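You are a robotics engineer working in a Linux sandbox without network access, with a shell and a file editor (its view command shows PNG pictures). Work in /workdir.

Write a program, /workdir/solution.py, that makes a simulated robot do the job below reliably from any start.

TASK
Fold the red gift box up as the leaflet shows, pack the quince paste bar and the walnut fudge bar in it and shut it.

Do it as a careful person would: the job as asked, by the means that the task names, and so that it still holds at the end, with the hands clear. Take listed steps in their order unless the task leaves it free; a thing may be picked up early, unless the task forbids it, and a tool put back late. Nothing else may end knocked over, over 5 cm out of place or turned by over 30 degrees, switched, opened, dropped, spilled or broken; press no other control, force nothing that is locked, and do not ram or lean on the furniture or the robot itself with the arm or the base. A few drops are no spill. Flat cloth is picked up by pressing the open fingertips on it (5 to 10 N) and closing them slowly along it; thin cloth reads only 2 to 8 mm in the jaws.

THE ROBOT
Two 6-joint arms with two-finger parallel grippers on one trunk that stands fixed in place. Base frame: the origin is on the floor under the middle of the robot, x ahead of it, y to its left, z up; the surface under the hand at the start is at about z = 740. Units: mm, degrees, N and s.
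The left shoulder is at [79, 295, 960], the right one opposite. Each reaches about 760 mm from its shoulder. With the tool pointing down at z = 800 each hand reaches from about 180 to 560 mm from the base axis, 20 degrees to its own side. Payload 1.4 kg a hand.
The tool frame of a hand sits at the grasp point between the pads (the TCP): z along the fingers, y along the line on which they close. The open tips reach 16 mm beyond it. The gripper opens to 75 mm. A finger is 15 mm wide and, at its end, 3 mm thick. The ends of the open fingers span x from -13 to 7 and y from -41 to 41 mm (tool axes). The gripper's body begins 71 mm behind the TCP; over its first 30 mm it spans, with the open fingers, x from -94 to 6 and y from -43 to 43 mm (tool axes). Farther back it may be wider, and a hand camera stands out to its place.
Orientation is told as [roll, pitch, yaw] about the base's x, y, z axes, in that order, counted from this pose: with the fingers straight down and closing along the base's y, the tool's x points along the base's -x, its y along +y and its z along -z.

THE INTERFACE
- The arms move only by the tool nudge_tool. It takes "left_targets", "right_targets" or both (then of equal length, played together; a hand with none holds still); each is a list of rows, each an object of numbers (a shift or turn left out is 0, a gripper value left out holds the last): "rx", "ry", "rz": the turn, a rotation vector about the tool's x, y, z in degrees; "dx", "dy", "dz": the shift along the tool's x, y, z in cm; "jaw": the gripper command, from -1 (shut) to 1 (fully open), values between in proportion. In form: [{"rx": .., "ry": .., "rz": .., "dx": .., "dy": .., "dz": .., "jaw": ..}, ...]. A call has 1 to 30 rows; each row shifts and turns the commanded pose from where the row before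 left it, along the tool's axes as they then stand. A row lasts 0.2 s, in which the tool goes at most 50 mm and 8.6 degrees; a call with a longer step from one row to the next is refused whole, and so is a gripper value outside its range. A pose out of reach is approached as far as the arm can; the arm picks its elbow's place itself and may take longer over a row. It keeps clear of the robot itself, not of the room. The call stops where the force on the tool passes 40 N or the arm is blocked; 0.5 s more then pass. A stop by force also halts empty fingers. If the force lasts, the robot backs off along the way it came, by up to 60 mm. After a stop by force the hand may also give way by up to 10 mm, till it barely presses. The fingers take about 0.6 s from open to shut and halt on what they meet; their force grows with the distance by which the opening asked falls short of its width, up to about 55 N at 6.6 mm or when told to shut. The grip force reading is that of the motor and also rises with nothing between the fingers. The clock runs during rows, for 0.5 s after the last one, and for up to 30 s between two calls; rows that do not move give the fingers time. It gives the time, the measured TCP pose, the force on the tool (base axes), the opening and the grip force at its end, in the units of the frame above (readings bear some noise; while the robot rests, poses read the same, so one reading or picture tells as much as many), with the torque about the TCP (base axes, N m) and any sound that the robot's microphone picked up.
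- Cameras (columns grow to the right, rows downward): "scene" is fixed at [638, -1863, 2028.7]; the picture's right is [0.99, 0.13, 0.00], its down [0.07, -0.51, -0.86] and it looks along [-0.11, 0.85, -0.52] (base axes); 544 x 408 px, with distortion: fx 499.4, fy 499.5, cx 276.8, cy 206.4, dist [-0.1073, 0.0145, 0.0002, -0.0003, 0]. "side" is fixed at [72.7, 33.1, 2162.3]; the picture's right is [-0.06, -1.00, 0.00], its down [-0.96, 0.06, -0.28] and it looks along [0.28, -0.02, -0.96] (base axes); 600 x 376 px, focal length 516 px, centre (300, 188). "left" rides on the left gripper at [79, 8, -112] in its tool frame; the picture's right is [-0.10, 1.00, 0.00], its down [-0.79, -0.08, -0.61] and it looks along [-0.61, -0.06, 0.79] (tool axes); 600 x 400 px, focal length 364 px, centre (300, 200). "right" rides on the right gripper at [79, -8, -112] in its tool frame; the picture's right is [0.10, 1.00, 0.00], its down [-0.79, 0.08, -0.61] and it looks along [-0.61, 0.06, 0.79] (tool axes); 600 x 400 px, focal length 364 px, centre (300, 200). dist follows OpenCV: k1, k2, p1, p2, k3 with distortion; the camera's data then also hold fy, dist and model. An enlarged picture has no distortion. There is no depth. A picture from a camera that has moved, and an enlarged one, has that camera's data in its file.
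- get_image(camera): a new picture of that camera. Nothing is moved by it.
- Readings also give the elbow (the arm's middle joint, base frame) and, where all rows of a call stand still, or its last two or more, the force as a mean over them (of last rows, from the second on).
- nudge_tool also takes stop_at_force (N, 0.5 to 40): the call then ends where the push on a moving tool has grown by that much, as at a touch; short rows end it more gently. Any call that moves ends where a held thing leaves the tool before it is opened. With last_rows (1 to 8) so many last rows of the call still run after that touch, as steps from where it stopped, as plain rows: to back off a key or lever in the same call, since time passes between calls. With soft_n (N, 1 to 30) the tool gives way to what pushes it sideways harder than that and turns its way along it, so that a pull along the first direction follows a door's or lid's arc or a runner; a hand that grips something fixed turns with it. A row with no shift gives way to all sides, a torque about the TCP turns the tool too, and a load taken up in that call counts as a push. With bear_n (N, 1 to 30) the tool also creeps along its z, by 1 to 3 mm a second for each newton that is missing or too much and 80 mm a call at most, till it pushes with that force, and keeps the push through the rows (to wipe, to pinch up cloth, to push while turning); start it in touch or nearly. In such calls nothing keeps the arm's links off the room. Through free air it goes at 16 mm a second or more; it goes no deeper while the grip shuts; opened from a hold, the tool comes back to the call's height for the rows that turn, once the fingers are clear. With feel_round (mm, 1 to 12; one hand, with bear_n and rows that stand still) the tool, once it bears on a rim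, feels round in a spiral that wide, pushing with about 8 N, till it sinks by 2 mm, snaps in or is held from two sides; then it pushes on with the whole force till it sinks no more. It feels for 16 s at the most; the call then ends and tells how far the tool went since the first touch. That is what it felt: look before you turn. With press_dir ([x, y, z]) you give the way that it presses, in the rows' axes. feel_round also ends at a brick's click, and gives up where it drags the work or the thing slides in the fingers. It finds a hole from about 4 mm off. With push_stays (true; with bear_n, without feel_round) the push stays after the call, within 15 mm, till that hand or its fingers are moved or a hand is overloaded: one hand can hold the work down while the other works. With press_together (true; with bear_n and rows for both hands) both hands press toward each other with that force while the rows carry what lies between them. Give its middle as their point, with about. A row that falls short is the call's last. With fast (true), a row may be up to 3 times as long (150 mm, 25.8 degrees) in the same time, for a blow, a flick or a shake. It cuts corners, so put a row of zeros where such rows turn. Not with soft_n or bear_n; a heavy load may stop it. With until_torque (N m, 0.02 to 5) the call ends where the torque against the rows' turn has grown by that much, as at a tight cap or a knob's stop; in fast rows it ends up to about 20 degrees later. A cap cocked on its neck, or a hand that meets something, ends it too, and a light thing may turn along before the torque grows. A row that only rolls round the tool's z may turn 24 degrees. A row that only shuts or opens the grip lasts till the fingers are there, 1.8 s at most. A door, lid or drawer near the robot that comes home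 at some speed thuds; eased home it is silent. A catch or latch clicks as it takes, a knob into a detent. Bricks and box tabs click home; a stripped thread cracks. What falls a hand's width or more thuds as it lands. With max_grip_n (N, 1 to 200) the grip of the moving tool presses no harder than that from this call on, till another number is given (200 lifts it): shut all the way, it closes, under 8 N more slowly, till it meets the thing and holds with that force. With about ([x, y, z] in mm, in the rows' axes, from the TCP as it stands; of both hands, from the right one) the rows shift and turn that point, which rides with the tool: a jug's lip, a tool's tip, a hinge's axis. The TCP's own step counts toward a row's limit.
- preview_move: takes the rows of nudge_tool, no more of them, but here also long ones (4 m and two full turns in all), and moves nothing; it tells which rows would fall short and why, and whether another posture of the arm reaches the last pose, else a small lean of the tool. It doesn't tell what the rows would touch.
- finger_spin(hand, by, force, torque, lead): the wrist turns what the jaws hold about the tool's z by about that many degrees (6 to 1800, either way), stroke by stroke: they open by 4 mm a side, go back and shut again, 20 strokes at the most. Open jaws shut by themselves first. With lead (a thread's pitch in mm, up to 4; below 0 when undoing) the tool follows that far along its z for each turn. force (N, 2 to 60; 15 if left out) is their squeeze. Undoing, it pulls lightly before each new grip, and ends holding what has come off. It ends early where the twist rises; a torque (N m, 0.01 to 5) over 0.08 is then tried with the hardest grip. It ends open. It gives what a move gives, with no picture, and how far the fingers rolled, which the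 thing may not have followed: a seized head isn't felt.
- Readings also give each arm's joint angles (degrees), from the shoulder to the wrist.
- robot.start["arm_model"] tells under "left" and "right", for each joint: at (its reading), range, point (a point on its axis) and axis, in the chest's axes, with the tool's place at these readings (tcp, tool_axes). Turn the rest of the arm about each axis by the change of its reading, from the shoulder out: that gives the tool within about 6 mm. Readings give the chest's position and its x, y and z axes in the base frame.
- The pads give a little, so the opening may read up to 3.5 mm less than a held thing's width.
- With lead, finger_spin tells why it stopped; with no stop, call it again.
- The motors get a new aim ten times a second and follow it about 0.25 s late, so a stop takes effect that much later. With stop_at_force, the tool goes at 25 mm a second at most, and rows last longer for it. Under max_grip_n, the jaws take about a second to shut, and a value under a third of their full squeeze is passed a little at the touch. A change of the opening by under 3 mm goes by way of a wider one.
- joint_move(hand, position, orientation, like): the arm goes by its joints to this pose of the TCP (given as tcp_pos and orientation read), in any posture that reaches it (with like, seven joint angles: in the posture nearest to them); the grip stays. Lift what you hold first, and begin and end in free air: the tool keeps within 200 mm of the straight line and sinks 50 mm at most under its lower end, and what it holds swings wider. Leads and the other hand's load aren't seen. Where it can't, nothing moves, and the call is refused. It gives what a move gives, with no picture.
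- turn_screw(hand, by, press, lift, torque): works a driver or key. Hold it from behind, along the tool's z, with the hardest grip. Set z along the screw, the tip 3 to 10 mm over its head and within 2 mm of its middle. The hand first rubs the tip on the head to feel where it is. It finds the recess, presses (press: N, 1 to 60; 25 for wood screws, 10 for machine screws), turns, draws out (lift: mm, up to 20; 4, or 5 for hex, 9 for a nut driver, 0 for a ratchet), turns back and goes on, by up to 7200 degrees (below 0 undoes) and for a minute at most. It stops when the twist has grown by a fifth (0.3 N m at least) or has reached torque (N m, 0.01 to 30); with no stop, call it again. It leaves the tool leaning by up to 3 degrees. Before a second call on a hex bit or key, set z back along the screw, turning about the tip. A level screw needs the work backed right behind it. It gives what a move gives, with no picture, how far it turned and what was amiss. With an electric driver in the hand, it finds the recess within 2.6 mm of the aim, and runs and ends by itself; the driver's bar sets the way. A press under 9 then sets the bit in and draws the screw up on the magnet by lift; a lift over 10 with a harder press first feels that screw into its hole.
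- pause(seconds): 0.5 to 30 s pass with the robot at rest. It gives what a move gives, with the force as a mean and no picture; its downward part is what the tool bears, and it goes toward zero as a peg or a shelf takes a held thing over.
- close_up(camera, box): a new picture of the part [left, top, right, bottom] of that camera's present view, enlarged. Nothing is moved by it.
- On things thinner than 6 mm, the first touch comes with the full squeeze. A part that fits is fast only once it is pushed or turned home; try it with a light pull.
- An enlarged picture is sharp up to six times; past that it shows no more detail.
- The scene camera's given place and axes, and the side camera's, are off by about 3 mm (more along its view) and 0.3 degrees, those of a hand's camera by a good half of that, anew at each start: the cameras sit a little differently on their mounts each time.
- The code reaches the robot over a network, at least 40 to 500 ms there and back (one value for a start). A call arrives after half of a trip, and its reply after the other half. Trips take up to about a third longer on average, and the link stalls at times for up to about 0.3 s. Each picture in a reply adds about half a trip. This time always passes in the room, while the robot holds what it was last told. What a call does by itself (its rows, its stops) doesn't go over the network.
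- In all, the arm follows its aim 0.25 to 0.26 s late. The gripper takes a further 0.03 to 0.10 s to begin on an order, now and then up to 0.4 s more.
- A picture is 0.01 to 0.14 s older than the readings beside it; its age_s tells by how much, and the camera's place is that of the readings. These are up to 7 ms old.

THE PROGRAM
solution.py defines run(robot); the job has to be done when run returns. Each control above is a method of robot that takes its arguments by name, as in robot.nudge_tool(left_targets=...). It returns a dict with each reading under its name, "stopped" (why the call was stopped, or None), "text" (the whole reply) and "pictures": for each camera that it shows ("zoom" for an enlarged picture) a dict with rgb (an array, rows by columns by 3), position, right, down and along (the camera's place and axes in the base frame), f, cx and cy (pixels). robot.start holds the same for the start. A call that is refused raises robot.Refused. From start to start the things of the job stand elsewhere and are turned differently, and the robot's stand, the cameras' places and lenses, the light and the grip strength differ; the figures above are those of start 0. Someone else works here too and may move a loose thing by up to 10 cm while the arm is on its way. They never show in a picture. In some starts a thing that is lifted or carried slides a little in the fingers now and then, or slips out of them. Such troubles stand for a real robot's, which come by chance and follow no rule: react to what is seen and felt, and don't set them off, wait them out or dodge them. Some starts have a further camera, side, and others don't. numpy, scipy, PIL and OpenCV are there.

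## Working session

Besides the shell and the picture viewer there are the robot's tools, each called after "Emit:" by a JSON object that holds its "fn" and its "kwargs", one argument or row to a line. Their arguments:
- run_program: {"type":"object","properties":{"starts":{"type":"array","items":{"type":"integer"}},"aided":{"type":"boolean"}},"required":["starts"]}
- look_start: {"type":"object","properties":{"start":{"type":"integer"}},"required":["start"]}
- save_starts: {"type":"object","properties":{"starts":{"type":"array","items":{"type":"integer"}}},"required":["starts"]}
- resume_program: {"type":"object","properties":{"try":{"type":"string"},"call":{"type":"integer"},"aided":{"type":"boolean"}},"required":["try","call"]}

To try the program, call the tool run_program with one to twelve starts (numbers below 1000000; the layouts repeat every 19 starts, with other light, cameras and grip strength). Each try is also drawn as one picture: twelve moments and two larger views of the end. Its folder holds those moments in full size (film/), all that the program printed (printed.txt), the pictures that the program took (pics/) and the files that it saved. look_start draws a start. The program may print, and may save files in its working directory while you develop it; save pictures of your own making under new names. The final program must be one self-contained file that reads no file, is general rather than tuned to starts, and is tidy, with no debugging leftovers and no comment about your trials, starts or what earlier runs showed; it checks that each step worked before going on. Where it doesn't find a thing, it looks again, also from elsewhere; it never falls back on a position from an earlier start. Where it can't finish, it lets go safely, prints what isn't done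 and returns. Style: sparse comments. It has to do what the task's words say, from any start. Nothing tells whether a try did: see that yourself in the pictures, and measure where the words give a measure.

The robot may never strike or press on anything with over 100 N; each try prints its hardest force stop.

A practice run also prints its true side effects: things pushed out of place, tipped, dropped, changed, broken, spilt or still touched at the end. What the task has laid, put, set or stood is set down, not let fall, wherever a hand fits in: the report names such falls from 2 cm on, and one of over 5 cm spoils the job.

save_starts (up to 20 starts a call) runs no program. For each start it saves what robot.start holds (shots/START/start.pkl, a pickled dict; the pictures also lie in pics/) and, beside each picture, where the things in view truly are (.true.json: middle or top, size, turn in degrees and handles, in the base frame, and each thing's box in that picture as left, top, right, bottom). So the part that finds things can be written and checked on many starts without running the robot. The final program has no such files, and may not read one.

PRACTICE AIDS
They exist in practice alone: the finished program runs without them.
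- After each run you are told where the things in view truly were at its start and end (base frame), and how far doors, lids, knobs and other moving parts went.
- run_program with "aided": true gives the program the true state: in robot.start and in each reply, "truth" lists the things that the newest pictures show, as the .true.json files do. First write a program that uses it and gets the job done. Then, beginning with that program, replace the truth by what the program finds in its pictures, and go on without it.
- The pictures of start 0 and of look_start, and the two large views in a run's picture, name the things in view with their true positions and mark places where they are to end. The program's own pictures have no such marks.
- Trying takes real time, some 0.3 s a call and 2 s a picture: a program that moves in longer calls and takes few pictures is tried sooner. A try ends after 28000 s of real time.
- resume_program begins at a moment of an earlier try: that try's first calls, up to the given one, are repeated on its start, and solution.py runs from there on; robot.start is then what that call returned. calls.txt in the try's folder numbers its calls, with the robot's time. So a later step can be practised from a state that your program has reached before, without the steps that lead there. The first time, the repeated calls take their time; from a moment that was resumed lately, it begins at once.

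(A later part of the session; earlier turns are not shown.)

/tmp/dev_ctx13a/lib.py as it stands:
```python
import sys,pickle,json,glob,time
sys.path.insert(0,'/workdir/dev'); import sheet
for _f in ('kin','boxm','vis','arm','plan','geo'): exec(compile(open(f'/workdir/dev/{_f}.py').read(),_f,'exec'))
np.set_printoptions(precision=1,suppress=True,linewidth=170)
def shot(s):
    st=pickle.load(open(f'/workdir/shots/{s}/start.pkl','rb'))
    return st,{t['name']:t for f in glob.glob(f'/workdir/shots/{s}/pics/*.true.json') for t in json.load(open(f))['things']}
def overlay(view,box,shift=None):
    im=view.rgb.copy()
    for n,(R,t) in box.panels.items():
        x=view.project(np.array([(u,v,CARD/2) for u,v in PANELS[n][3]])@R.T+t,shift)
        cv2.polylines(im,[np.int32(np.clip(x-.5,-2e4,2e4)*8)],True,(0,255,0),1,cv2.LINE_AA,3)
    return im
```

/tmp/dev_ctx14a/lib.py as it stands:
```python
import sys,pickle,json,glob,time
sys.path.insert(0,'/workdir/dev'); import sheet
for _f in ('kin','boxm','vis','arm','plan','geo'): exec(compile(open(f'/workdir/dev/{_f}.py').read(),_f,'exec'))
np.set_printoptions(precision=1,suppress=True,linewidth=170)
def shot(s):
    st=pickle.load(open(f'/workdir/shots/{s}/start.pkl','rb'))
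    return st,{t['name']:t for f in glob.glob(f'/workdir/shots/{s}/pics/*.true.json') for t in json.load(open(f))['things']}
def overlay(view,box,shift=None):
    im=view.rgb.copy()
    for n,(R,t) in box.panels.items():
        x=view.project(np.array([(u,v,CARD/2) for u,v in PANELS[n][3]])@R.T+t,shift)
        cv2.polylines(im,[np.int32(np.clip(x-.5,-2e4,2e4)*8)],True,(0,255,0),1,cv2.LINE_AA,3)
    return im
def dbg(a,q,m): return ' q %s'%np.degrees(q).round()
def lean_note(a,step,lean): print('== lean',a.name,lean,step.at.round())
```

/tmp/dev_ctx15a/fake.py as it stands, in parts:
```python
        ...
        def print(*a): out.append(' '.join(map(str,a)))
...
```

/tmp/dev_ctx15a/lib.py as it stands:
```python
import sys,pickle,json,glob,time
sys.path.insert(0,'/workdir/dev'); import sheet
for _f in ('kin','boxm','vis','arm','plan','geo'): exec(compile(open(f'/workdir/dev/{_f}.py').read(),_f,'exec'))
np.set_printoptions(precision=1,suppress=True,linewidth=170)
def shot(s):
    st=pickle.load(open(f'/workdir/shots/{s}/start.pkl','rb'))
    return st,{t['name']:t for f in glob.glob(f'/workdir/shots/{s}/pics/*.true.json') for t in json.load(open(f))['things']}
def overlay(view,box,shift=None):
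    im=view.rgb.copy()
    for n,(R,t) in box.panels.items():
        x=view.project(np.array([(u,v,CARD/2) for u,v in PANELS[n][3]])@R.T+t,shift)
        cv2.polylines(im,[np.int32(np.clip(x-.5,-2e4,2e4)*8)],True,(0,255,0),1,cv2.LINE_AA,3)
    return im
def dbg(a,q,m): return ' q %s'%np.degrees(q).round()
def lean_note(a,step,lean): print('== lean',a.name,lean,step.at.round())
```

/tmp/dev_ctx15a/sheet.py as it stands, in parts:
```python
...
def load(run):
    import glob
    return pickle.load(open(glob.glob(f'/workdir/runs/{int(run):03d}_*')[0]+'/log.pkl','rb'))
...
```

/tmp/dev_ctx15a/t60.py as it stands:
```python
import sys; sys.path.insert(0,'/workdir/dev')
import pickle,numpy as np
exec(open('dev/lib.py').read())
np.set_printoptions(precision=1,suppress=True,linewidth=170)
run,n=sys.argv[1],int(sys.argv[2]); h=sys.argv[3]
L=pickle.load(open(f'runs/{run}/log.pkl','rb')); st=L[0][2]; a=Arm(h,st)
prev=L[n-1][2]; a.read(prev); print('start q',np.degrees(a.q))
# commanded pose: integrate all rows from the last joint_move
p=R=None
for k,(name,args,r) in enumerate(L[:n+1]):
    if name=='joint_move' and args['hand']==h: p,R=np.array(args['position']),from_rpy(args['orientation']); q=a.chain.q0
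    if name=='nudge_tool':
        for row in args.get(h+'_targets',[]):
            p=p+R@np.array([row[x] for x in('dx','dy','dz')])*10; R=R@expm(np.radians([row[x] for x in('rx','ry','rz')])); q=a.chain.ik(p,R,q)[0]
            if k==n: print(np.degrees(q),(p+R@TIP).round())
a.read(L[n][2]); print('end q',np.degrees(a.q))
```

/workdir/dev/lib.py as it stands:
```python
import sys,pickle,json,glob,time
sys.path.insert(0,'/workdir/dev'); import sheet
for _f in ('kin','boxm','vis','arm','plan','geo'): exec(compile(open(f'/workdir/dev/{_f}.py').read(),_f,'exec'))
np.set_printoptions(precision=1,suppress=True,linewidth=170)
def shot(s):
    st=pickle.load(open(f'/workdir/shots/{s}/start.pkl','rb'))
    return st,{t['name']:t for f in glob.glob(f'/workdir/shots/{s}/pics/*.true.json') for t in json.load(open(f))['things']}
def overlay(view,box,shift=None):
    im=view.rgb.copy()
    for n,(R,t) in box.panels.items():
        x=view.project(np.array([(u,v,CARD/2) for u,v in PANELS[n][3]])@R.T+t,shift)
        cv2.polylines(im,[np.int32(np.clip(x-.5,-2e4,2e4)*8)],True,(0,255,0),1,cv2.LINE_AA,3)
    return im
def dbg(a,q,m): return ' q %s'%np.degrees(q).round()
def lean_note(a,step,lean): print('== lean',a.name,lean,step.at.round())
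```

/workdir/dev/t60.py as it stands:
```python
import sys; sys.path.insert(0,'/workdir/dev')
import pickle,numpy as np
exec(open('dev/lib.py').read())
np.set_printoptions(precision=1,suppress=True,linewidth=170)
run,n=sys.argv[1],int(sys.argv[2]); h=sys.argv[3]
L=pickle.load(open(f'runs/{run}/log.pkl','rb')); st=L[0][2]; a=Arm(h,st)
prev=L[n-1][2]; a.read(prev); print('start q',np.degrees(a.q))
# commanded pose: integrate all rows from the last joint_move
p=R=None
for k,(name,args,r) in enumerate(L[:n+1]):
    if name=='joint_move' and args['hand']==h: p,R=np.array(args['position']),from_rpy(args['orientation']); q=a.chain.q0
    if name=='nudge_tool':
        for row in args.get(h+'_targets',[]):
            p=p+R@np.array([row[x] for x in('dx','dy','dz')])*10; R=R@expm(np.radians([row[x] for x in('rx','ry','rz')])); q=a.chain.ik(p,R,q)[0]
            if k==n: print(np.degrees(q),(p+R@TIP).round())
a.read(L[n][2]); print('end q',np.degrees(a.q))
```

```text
truly, parts that move: red gift box left front ear turns from 90 (shut) to 0 (open) degrees: -0 at the start, -30.5 to 158.5 on the way, 89.5 at the end; red gift box left inner wall turns from 90 (shut) to 0 (open) degrees: 0 at the start, -0.9 to 111.8 on the way, 98.1 at the end; red gift box left wall top turns from 90 (shut) to 0 (open) degrees: 0 at the start, 0 to 89.8 on the way, 81.2 at the end; red gift box left outer wall turns from 90 (shut) to 0 (open) degrees: -0 at the start, -0 to 90.1 on the way, 89.6 at the end; red gift box front wall turns from 90 (shut) to 0 (open) degrees: 0 at the start, 0 to 147.7 on the way, 84.8 at the end; red gift box left back ear turns from 90 (shut) to 0 (open) degrees: 0 at the start, -26 to 141.7 on the way, 89.5 at the end; red gift box back wall turns from 90 (shut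) to 0 (open) degrees: -0 at the start, -0.3 to 145.9 on the way, 91.2 at the end; red gift box right front ear turns from 90 (shut) to 0 (open) degrees: -0 at the start, -30.5 to 149.3 on the way, 89.4 at the end
89 d 2 -2 -0.2 back=85 lid=-1 tuck=5(+3) wingR=88(-1)
MARK bend_tuck 358 t 914.9 real 1309
tuck gripped l 360 tip (-26 66 187) err (3 0 0) F (-3 -5 1) w2.1 | fearL=89 innerL=98 topL=81 outerL=90 bearL=89 back=84 wingL=88 topR=82 lid=2.6 bearR=89 wingR=88 tuck=11 box 434,5,741 -89 0
lid held l 361 tip (-26 66 185) err (3 1 2) F (-2 -5 9) w2.1 | fearL=89 innerL=98 topL=81 outerL=90 bearL=89 back=84 wingL=88 topR=82 lid=3 bearR=89 wingR=88 tuck=9 box 434,5,742 -89 0
tuck l 362 tip (-28 71 167) err (4 4 -2) F (-2 -2 8) w2.1 | fearL=89 innerL=98 topL=81 outerL=90 front=86 bearL=89 back=84 wingL=87 topR=82 wingR=88 tuck=100 box 434,5,745 -89 4
lid free l 366 tip (-76 -6 209) err (5 6 2) F (3 2 -1) w25.0 | fearL=89 innerL=98 topL=81 outerL=90 front=86 bearL=89 back=84 wingL=87 topR=82 lid=1.1 wingR=88 tuck=58 box 432,5,741 -88 0
see 369 sh 0.85/969 at 435 3 -88 d 3 -2 -0.4 back=85 lid=0 tuck=57(-1)
MARK shut_lid 369 t 944.8 real 1357
astride l 371 tip (-11 73 163) err (5 -1 0) F (0 6 5) w61.8 | fearL=90 innerL=98 topL=81 outerL=90 front=86 bearL=89 back=86 wingL=87 topR=82 lid=16 wingR=88 tuck=98 box 432,5,741 -88 0
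gathered l 372 tip (-9 43 139) err (3 -3 3) F (1 4 4) w34.8 | fearL=89 innerL=98 topL=81 outerL=90 front=86 bearL=89 back=86 wingL=87 topR=82 lid=17 wingR=88 tuck=130 box 432,5,741 -88 0
see 373 sh 0.86/379 at 436 5 -89 d 4 -0 -0.8 lid=15(-1) tuck=132(+2)
in l 374 tip (-7 -15 87) err (2 10 8) F (2 1 3) w37.4 | fearL=90 innerL=98 topL=81 outerL=90 front=86 bearL=90 back=91 wingL=89 topR=82 lid=71 wingR=89 tuck=118 box 428,6,741 -88 0
open l 375 tip (-7 -14 77) err (2 1 6) F (-1 1 5) w75.0 | fearL=90 innerL=98 topL=81 outerL=90 front=85 back=91 fearR=89 wingL=89 topR=82 lid=80 wingR=89 tuck=97 box 428,6,741 -88 0
see 376 sh 0.90/345 at 431 8 -88 d 3 2 -0.1 lid=79(-1) tuck=102(+5)
close l 377 tip (-9 -17 62) err (5 5 6) F (-6 -2 18) w74.9 | fearL=90 innerL=98 topL=81 outerL=90 front=85 bearL=90 fearR=89 wingL=89 topR=82 lid=91 wingR=89 tuck=88 box 426,7,741 -88 0
held l 378 tip (-9 -17 62) err (5 5 5) F (-5 -2 16) w74.9 | fearL=90 innerL=98 topL=81 outerL=90 front=85 bearL=90 fearR=89 wingL=89 topR=82 lid=92 wingR=89 tuck=88 box 426,7,741 -88 0
off l 379 tip (-9 -19 135) err (6 7 3) F (-1 0 -3) w75.0 | fearL=90 innerL=98 topL=81 outerL=90 front=85 bearL=90 fearR=89 wingL=89 topR=82 lid=91 wingR=89 tuck=88 box 425,8,741 -88 0
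see 382 sh 0.88/723 at 426 6 -88 d 1 -2 0.3 back=92 lid=93 tuck=100
The box is folded, packed and shut.
real time 1424.1 calls 382

start 54: the program ran to its end; ended at 873 s after 354 calls; force stops 0; side effects: none; picture: runs/090_start54/film.png
truly, at the start (base frame, mm): red gift box middle [363.0, -12.0, 741.0], turned -96.0 degrees; quince paste bar middle [473.0, 336.0, 749.0], turned -87.0 degrees; red gift box inside top [367.0, -12.0, 743.0], turned -96.0 degrees; walnut fudge bar middle [471.0, -267.0, 749.0], turned 3.0 degrees; red gift box right front ear middle [266.0, -111.0, 741.0], turned to -0.0 degrees (shut 90.0, open 0.0); red gift box right outer wall middle [350.0, -132.0, 741.0], turned to -0.0 degrees (shut 90.0, open 0.0); red gift box right wall top middle [346.0, -168.0, 741.0], turned to 0.0 degrees (shut 90.0, open 0.0); red gift box front wall middle [277.0, -2.0, 741.0], turned to 0.0 degrees (shut 90.0, open 0.0); red gift box right inner wall middle [342.0, -203.0, 741.0], turned to 0.0 degrees (shut 90.0, open 0.0); red gift box right back ear middle [436.0, -130.0, 741.0], turned to 0.0 degrees (shut 90.0, open 0.0); red gift box left front ear middle [291.0, 106.0, 741.0], turned to -0.0 degrees (shut 90.0, open 0.0); red gift box left outer wall middle [376.0, 108.0, 741.0], turned to -0.0 degrees (shut 90.0, open 0.0); red gift box left wall top middle [380.0, 144.0, 741.0], turned to 0.0 degrees (shut 90.0, open 0.0); red gift box left inner wall middle [384.0, 179.0, 741.0], turned to 0.0 degrees (shut 90.0, open 0.0); red gift box back wall middle [449.0, -22.0, 741.0], turned to -0.0 degrees (shut 90.0, open 0.0); red gift box left back ear middle [460.0, 87.0, 741.0], turned to 0.0 degrees (shut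 90.0, open 0.0)
truly, at the end (base frame, mm): red gift box middle [407.0, -6.0, 741.0], turned -90.0 degrees; quince paste bar middle [410.0, -1.0, 752.0], turned -88.0 degrees; red gift box inside top [411.0, -6.0, 743.0], turned -90.0 degrees; walnut fudge bar middle [410.0, -13.0, 771.0], turned 91.0 degrees; red gift box right wall top middle [407.0, -91.0, 807.0], turned to 84.5 degrees (shut 90.0, open 0.0); red gift box left wall top middle [406.0, 80.0, 807.0], turned to 80.2 degrees (shut 90.0, open 0.0); red gift box right front ear middle [375.0, -91.0, 774.0], turned to 89.5 degrees (shut 90.0, open 0.0); red gift box left front ear middle [374.0, 79.0, 774.0], turned to 89.5 degrees (shut 90.0, open 0.0); red gift box right outer wall middle [407.0, -94.0, 774.0], turned to 89.6 degrees (shut 90.0, open 0.0); red gift box right lid wing middle [408.0, -82.0, 780.0], turned to 90.7 degrees (shut 90.0, open 0.0); red gift box right inner wall middle [407.0, -87.0, 775.0], turned to 94.8 degrees (shut 90.0, open 0.0); red gift box left outer wall middle [406.0, 83.0, 774.0], turned to 89.6 degrees (shut 90.0, open 0.0); red gift box left lid wing middle [408.0, 71.0, 780.0], turned to 90.6 degrees (shut 90.0, open 0.0); red gift box left inner wall middle [406.0, 76.0, 776.0], turned to 99.1 degrees (shut 90.0, open 0.0); red gift box right back ear middle [437.0, -91.0, 772.0], turned to 89.5 degrees (shut 90.0, open 0.0); red gift box left back ear middle [436.0, 80.0, 772.0], turned to 89.5 degrees (shut 90.0, open 0.0)
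truly, parts that move: red gift box right front ear turns from 90 (shut) to 0 (open) degrees: -0 at the start, -47.2 to 153.8 on the way, 89.5 at the end; red gift box right outer wall turns from 90 (shut) to 0 (open) degrees: -0 at the start, -0.5 to 89.8 on the way, 89.6 at the end; red gift box right wall top turns from 90 (shut) to 0 (open) degrees: 0 at the start, -0.2 to 94.3 on the way, 84.5 at the end; red gift box front wall turns from 90 (shut) to 0 (open) degrees: 0 at the start, 0 to 151.8 on the way, 86.6 at the end; red gift box right inner wall turns from 90 (shut) to 0 (open) degrees: 0 at the start, -0.1 to 106.5 on the way, 94.8 at the end; red gift box right back ear turns from 90 (shut) to 0 (open) degrees: 0 at the start, -34.4 to 151.3 on the way, 89.5 at the end; red gift box left front ear turns from 90 (shut) to 0 (open) degrees: -0 at the start, -47.2 to 160.3 on the way, 89.5 at the end; red gift box left outer wall turns from 90 (shut) to 0 (open) degrees: -0 at the start, -0.1 to 90.4 on the way, 89.6 at the end
ngR=90(-0)
MARK bend_tuck 330 t 802.1 real 1184
tuck gripped l 332 tip (-33 88 185) err (-3 0 0) F (-3 -4 0) w2.1 | topR=84 bearR=89 fearL=90 outerL=90 topL=80 innerL=99 back=86 bearL=90 wingR=91 wingL=91 lid=-4 tuck=15 box 420,-11,741 -90 0
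lid held l 333 tip (-33 86 184) err (-2 -6 3) F (-3 -4 7) w2.1 | topR=84 bearR=89 fearL=90 outerL=90 topL=80 innerL=99 back=86 bearL=90 wingR=91 wingL=91 lid=-2.7 tuck=13 box 420,-11,741 -90 0
tuck l 334 tip (-35 86 167) err (-1 2 -2) F (-1 -2 6) w2.1 | topR=84 front=88 fearL=90 outerL=90 topL=80 innerL=99 back=86 bearL=90 wingR=91 wingL=91 lid=-9 tuck=103 box 420,-10,742 -91 0
lid free l 338 tip (-79 14 212) err (-1 3 -2) F (2 1 0) w25.3 | topR=84 front=88 fearL=90 outerL=90 topL=80 innerL=99 back=86 bearL=90 wingR=91 wingL=91 lid=-3 tuck=59 box 412,-9,741 -90 0
see 341 sh 0.86/973 at 430 -1 -89 d 18 8 1.1 back=87 lid=-4(-1) tuck=58(-1)
MARK shut_lid 341 t 830.5 real 1227
astride l 343 tip (-18 95 167) err (0 -2 -2) F (-2 -1 5) w62.7 | topR=84 innerR=95 bearR=89 outerL=90 topL=80 innerL=99 back=86 bearL=90 wingR=91 wingL=91 lid=12 tuck=92 box 412,-9,741 -90 0
gathered l 344 tip (-16 64 142) err (-2 -6 1) F (1 3 3) w34.8 | topR=84 front=88 innerR=95 outerL=90 topL=80 innerL=99 back=86 bearL=90 wingR=91 wingL=91 lid=12 tuck=129 box 412,-9,741 -90 0
see 345 sh 0.89/386 at 431 1 -89 d 19 10 0.9 lid=11(-1) tuck=127(-1)
in l 346 tip (-12 1 88) err (-4 7 7) F (0 0 5) w39.9 | fearR=90 topR=84 front=88 fearL=90 outerL=90 topL=80 innerL=99 back=91 wingR=91 wingL=91 lid=71 tuck=113 box 411,-8,741 -90 0
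open l 347 tip (-13 2 79) err (-3 -2 4) F (0 1 4) w75.0 | fearR=90 topR=84 front=87 innerR=95 fearL=90 outerL=90 topL=80 innerL=99 wingR=91 wingL=91 lid=79 tuck=98 box 411,-8,741 -90 0
see 348 sh 0.91/352 at 429 3 -89 d 18 11 1.2 lid=78(-1) tuck=99(+1)
close l 349 tip (-13 -1 62) err (1 4 5) F (-6 -3 20) w74.7 | fearR=90 topR=84 front=87 innerR=95 fearL=90 outerL=90 topL=80 innerL=99 wingR=91 wingL=91 lid=91 tuck=88 box 406,-5,741 -90 0
held l 350 tip (-14 -2 62) err (1 4 5) F (-5 -2 15) w75.0 | fearR=90 topR=84 front=87 innerR=95 fearL=90 outerL=90 topL=80 innerL=99 wingR=91 wingL=91 lid=92 tuck=88 box 407,-6,741 -90 0
off l 351 tip (-13 0 137) err (-1 2 0) F (1 0 -2) w75.1 | fearR=90 topR=84 front=87 innerR=95 fearL=90 outerL=90 topL=80 innerL=99 wingR=91 wingL=91 lid=92 tuck=88 box 407,-6,741 -90 0
see 354 sh 0.89/748 at 423 2 -89 d 16 8 1.2 back=92 lid=93 tuck=100
The box is folded, packed and shut.
real time 1291.2 calls 354

start 55: the program ran to its end; ended at 887 s after 362 calls; force stops 1, the hardest at 40 N; side effects: none; picture: runs/090_start55/film.png
truly, at the start (base frame, mm): red gift box middle [458.0, -45.0, 741.0], turned -49.0 degrees; quince paste bar middle [435.0, 341.0, 749.0], turned -130.0 degrees; red gift box inside top [461.0, -43.0, 743.0], turned -49.0 degrees; walnut fudge bar middle [392.0, -300.0, 749.0], turned -36.0 degrees; red gift box front wall middle [392.0, -101.0, 741.0], turned to 0.0 degrees (shut 90.0, open 0.0); red gift box right front ear middle [464.0, -183.0, 741.0], turned to -0.0 degrees (shut 90.0, open 0.0); red gift box left front ear middle [322.0, -18.0, 741.0], turned to -0.0 degrees (shut 90.0, open 0.0); red gift box left inner wall middle [333.0, 101.0, 741.0], turned to 0.0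 degrees (shut 90.0, open 0.0); red gift box left wall top middle [356.0, 74.0, 741.0], turned to 0.0 degrees (shut 90.0, open 0.0); red gift box right outer wall middle [536.0, -137.0, 741.0], turned to -0.0 degrees (shut 90.0, open 0.0); red gift box left outer wall middle [379.0, 47.0, 741.0], turned to -0.0 degrees (shut 90.0, open 0.0); red gift box right wall top middle [560.0, -164.0, 741.0], turned to 0.0 degrees (shut 90.0, open 0.0); red gift box right inner wall middle [583.0, -191.0, 741.0], turned to 0.0 degrees (shut 90.0, open 0.0); red gift box left back ear middle [452.0, 93.0, 741.0], turned to 0.0 degrees (shut 90.0, open 0.0); red gift box back wall middle [524.0, 11.0, 741.0], turned to -0.0 degrees (shut 90.0, open 0.0); red gift box right back ear middle [593.0, -72.0, 741.0], turned to 0.0 degrees (shut 90.0, open 0.0)
truly, at the end (base frame, mm): red gift box middle [421.0, 10.0, 741.0], turned -85.0 degrees; quince paste bar middle [425.0, 10.0, 752.0], turned 96.0 degrees; red gift box inside top [425.0, 11.0, 743.0], turned -85.0 degrees; walnut fudge bar middle [420.0, 17.0, 771.0], turned 93.0 degrees; red gift box left wall top middle [413.0, 95.0, 807.0], turned to 80.1 degrees (shut 90.0, open 0.0); red gift box right wall top middle [429.0, -74.0, 807.0], turned to 79.8 degrees (shut 90.0, open 0.0); red gift box right front ear middle [395.0, -78.0, 775.0], turned to 89.4 degrees (shut 90.0, open 0.0); red gift box left front ear middle [379.0, 92.0, 775.0], turned to 89.5 degrees (shut 90.0, open 0.0); red gift box left outer wall middle [413.0, 98.0, 774.0], turned to 89.6 degrees (shut 90.0, open 0.0); red gift box left lid wing middle [415.0, 87.0, 780.0], turned to 89.9 degrees (shut 90.0, open 0.0); red gift box left inner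 wall middle [414.0, 91.0, 776.0], turned to 99.2 degrees (shut 90.0, open 0.0); red gift box right lid wing middle [430.0, -67.0, 780.0], turned to 89.1 degrees (shut 90.0, open 0.0); red gift box right outer wall middle [430.0, -78.0, 774.0], turned to 89.7 degrees (shut 90.0, open 0.0); red gift box right inner wall middle [429.0, -71.0, 776.0], turned to 99.5 degrees (shut 90.0, open 0.0); red gift box left back ear middle [443.0, 98.0, 772.0], turned to 89.5 degrees (shut 90.0, open 0.0); red gift box right back ear middle [459.0, -72.0, 772.0], turned to 89.5 degrees (shut 90.0, open 0.0)
truly, parts that move: red gift box front wall turns from 90 (shut) to 0 (open) degrees: 0 at the start, 0 to 145.8 on the way, 82.8 at the end; red gift box right front ear turns from 90 (shut) to 0 (open) degrees: -0 at the start, -25.7 to 151.5 on the way, 89.4 at the end; red gift box left front ear turns from 90 (shut) to 0 (open) degrees: -0 at the start, -25.7 to 159.1 on the way, 89.5 at the end; red gift box left inner wall turns from 90 (shut) to 0 (open) degrees: 0 at the start, 0 to 111.5 on the way, 99.2 at the end; red gift box left wall top turns from 90 (shut) to 0 (open) degrees: 0 at the start, 0 to 98.1 on the way, 80.1 at the end; red gift box right outer wall turns from 90 (shut) to 0 (open) degrees: -0 at the start, -0.1 to 90.1 on the way, 89.7 at the end; red gift box left outer wall turns from 90 (shut) to 0 (open) degrees: -0 at the start, -0 to 90.4 on the way, 89.6 at the end; red gift box right wall top turns from 90 (shut) to 0 (open) degrees: 0 at the start, 0 to 93.2 on the way, 79.8 at the end
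R=87(-1)
MARK bend_tuck 338 t 815.7 real 1201
tuck gripped l 340 tip (-18 54 184) err (-4 -1 3) F (-3 -5 0) w2.0 | fearL=89 innerL=99 topL=80 outerL=90 topR=80 bearL=89 back=84 bearR=89 wingL=90 lid=4 tuck=10 wingR=88 box 431,7,741 -86 0
lid held l 341 tip (-19 58 182) err (-4 -2 5) F (-1 -2 10) w2.0 | fearL=89 innerL=99 topL=80 outerL=90 topR=80 bearL=89 back=84 bearR=89 wingL=90 lid=1.5 tuck=10 wingR=88 box 431,6,742 -86 0
tuck l 342 tip (-19 63 166) err (-2 2 -1) F (-1 -2 6) w2.0 | front=85 fearL=89 innerL=99 topL=80 outerL=90 topR=80 bearL=89 back=84 wingL=90 lid=-0.5 tuck=99 wingR=88 box 430,7,745 -86 4
lid free l 346 tip (-65 -10 209) err (-3 4 2) F (2 1 0) w25.0 | front=85 fearL=89 innerL=99 topL=80 outerL=90 topR=80 bearL=89 back=84 wingL=90 lid=1.4 tuck=57 wingR=88 box 424,9,741 -85 0
see 349 sh 0.83/940 at 415 5 -85 d -9 -4 -0.3 back=84 lid=1(-0) tuck=56(-1)
MARK shut_lid 349 t 844.5 real 1246
astride l 351 tip (-2 62 161) err (-2 -5 1) F (2 6 3) w60.6 | innerL=99 topL=80 outerL=90 topR=80 innerR=100 bearL=89 back=84 bearR=89 wingL=90 lid=15 tuck=100 wingR=88 box 424,9,741 -85 0
gathered l 352 tip (-1 39 145) err (-3 -13 -4) F (1 5 5) w33.1 | front=85 innerL=99 topL=80 outerL=90 topR=80 innerR=100 bearL=89 back=85 wingL=90 lid=15 tuck=127 wingR=88 box 424,9,741 -85 0
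see 353 sh 0.86/372 at 416 7 -86 d -8 -2 -0.5 lid=14(-1) tuck=129(+1)
in l 354 tip (-1 -27 86) err (-4 6 9) F (1 1 3) w37.1 | front=85 fearR=90 fearL=90 innerL=99 topL=80 outerL=90 topR=80 back=91 wingL=90 lid=72 tuck=112 wingR=89 box 424,9,741 -85 0
open l 355 tip (-3 -26 78) err (-2 -2 5) F (0 1 4) w74.8 | front=83 fearR=89 fearL=90 innerL=99 topL=80 outerL=90 topR=80 innerR=100 wingL=90 lid=79 tuck=96 wingR=89 box 423,9,741 -85 0
see 356 sh 0.92/342 at 414 8 -86 d -9 -1 -0.6 lid=79(-0) tuck=98(+2)
close l 357 tip (-4 -31 61) err (1 3 7) F (-7 -2 18) w74.5 | front=83 fearR=89 fearL=90 innerL=99 topL=80 outerL=90 topR=80 innerR=100 wingL=90 lid=91 tuck=88 wingR=89 box 421,11,741 -85 0
held l 358 tip (-4 -30 61) err (1 2 7) F (-6 -3 16) w74.7 | front=83 fearR=89 fearL=90 innerL=99 topL=80 outerL=90 topR=80 innerR=100 wingL=90 lid=92 tuck=88 wingR=89 box 421,10,741 -85 0
off l 359 tip (-5 -32 134) err (1 4 3) F (-1 0 -2) w74.7 | front=83 fearR=89 fearL=90 innerL=99 topL=80 outerL=90 topR=80 innerR=100 wingL=90 lid=91 tuck=88 wingR=89 box 421,10,741 -85 0
see 362 sh 0.86/688 at 410 6 -85 d -11 -4 0.5 back=93 lid=93 tuck=92
The box is folded, packed and shut.
real time 1310.2 calls 362
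```

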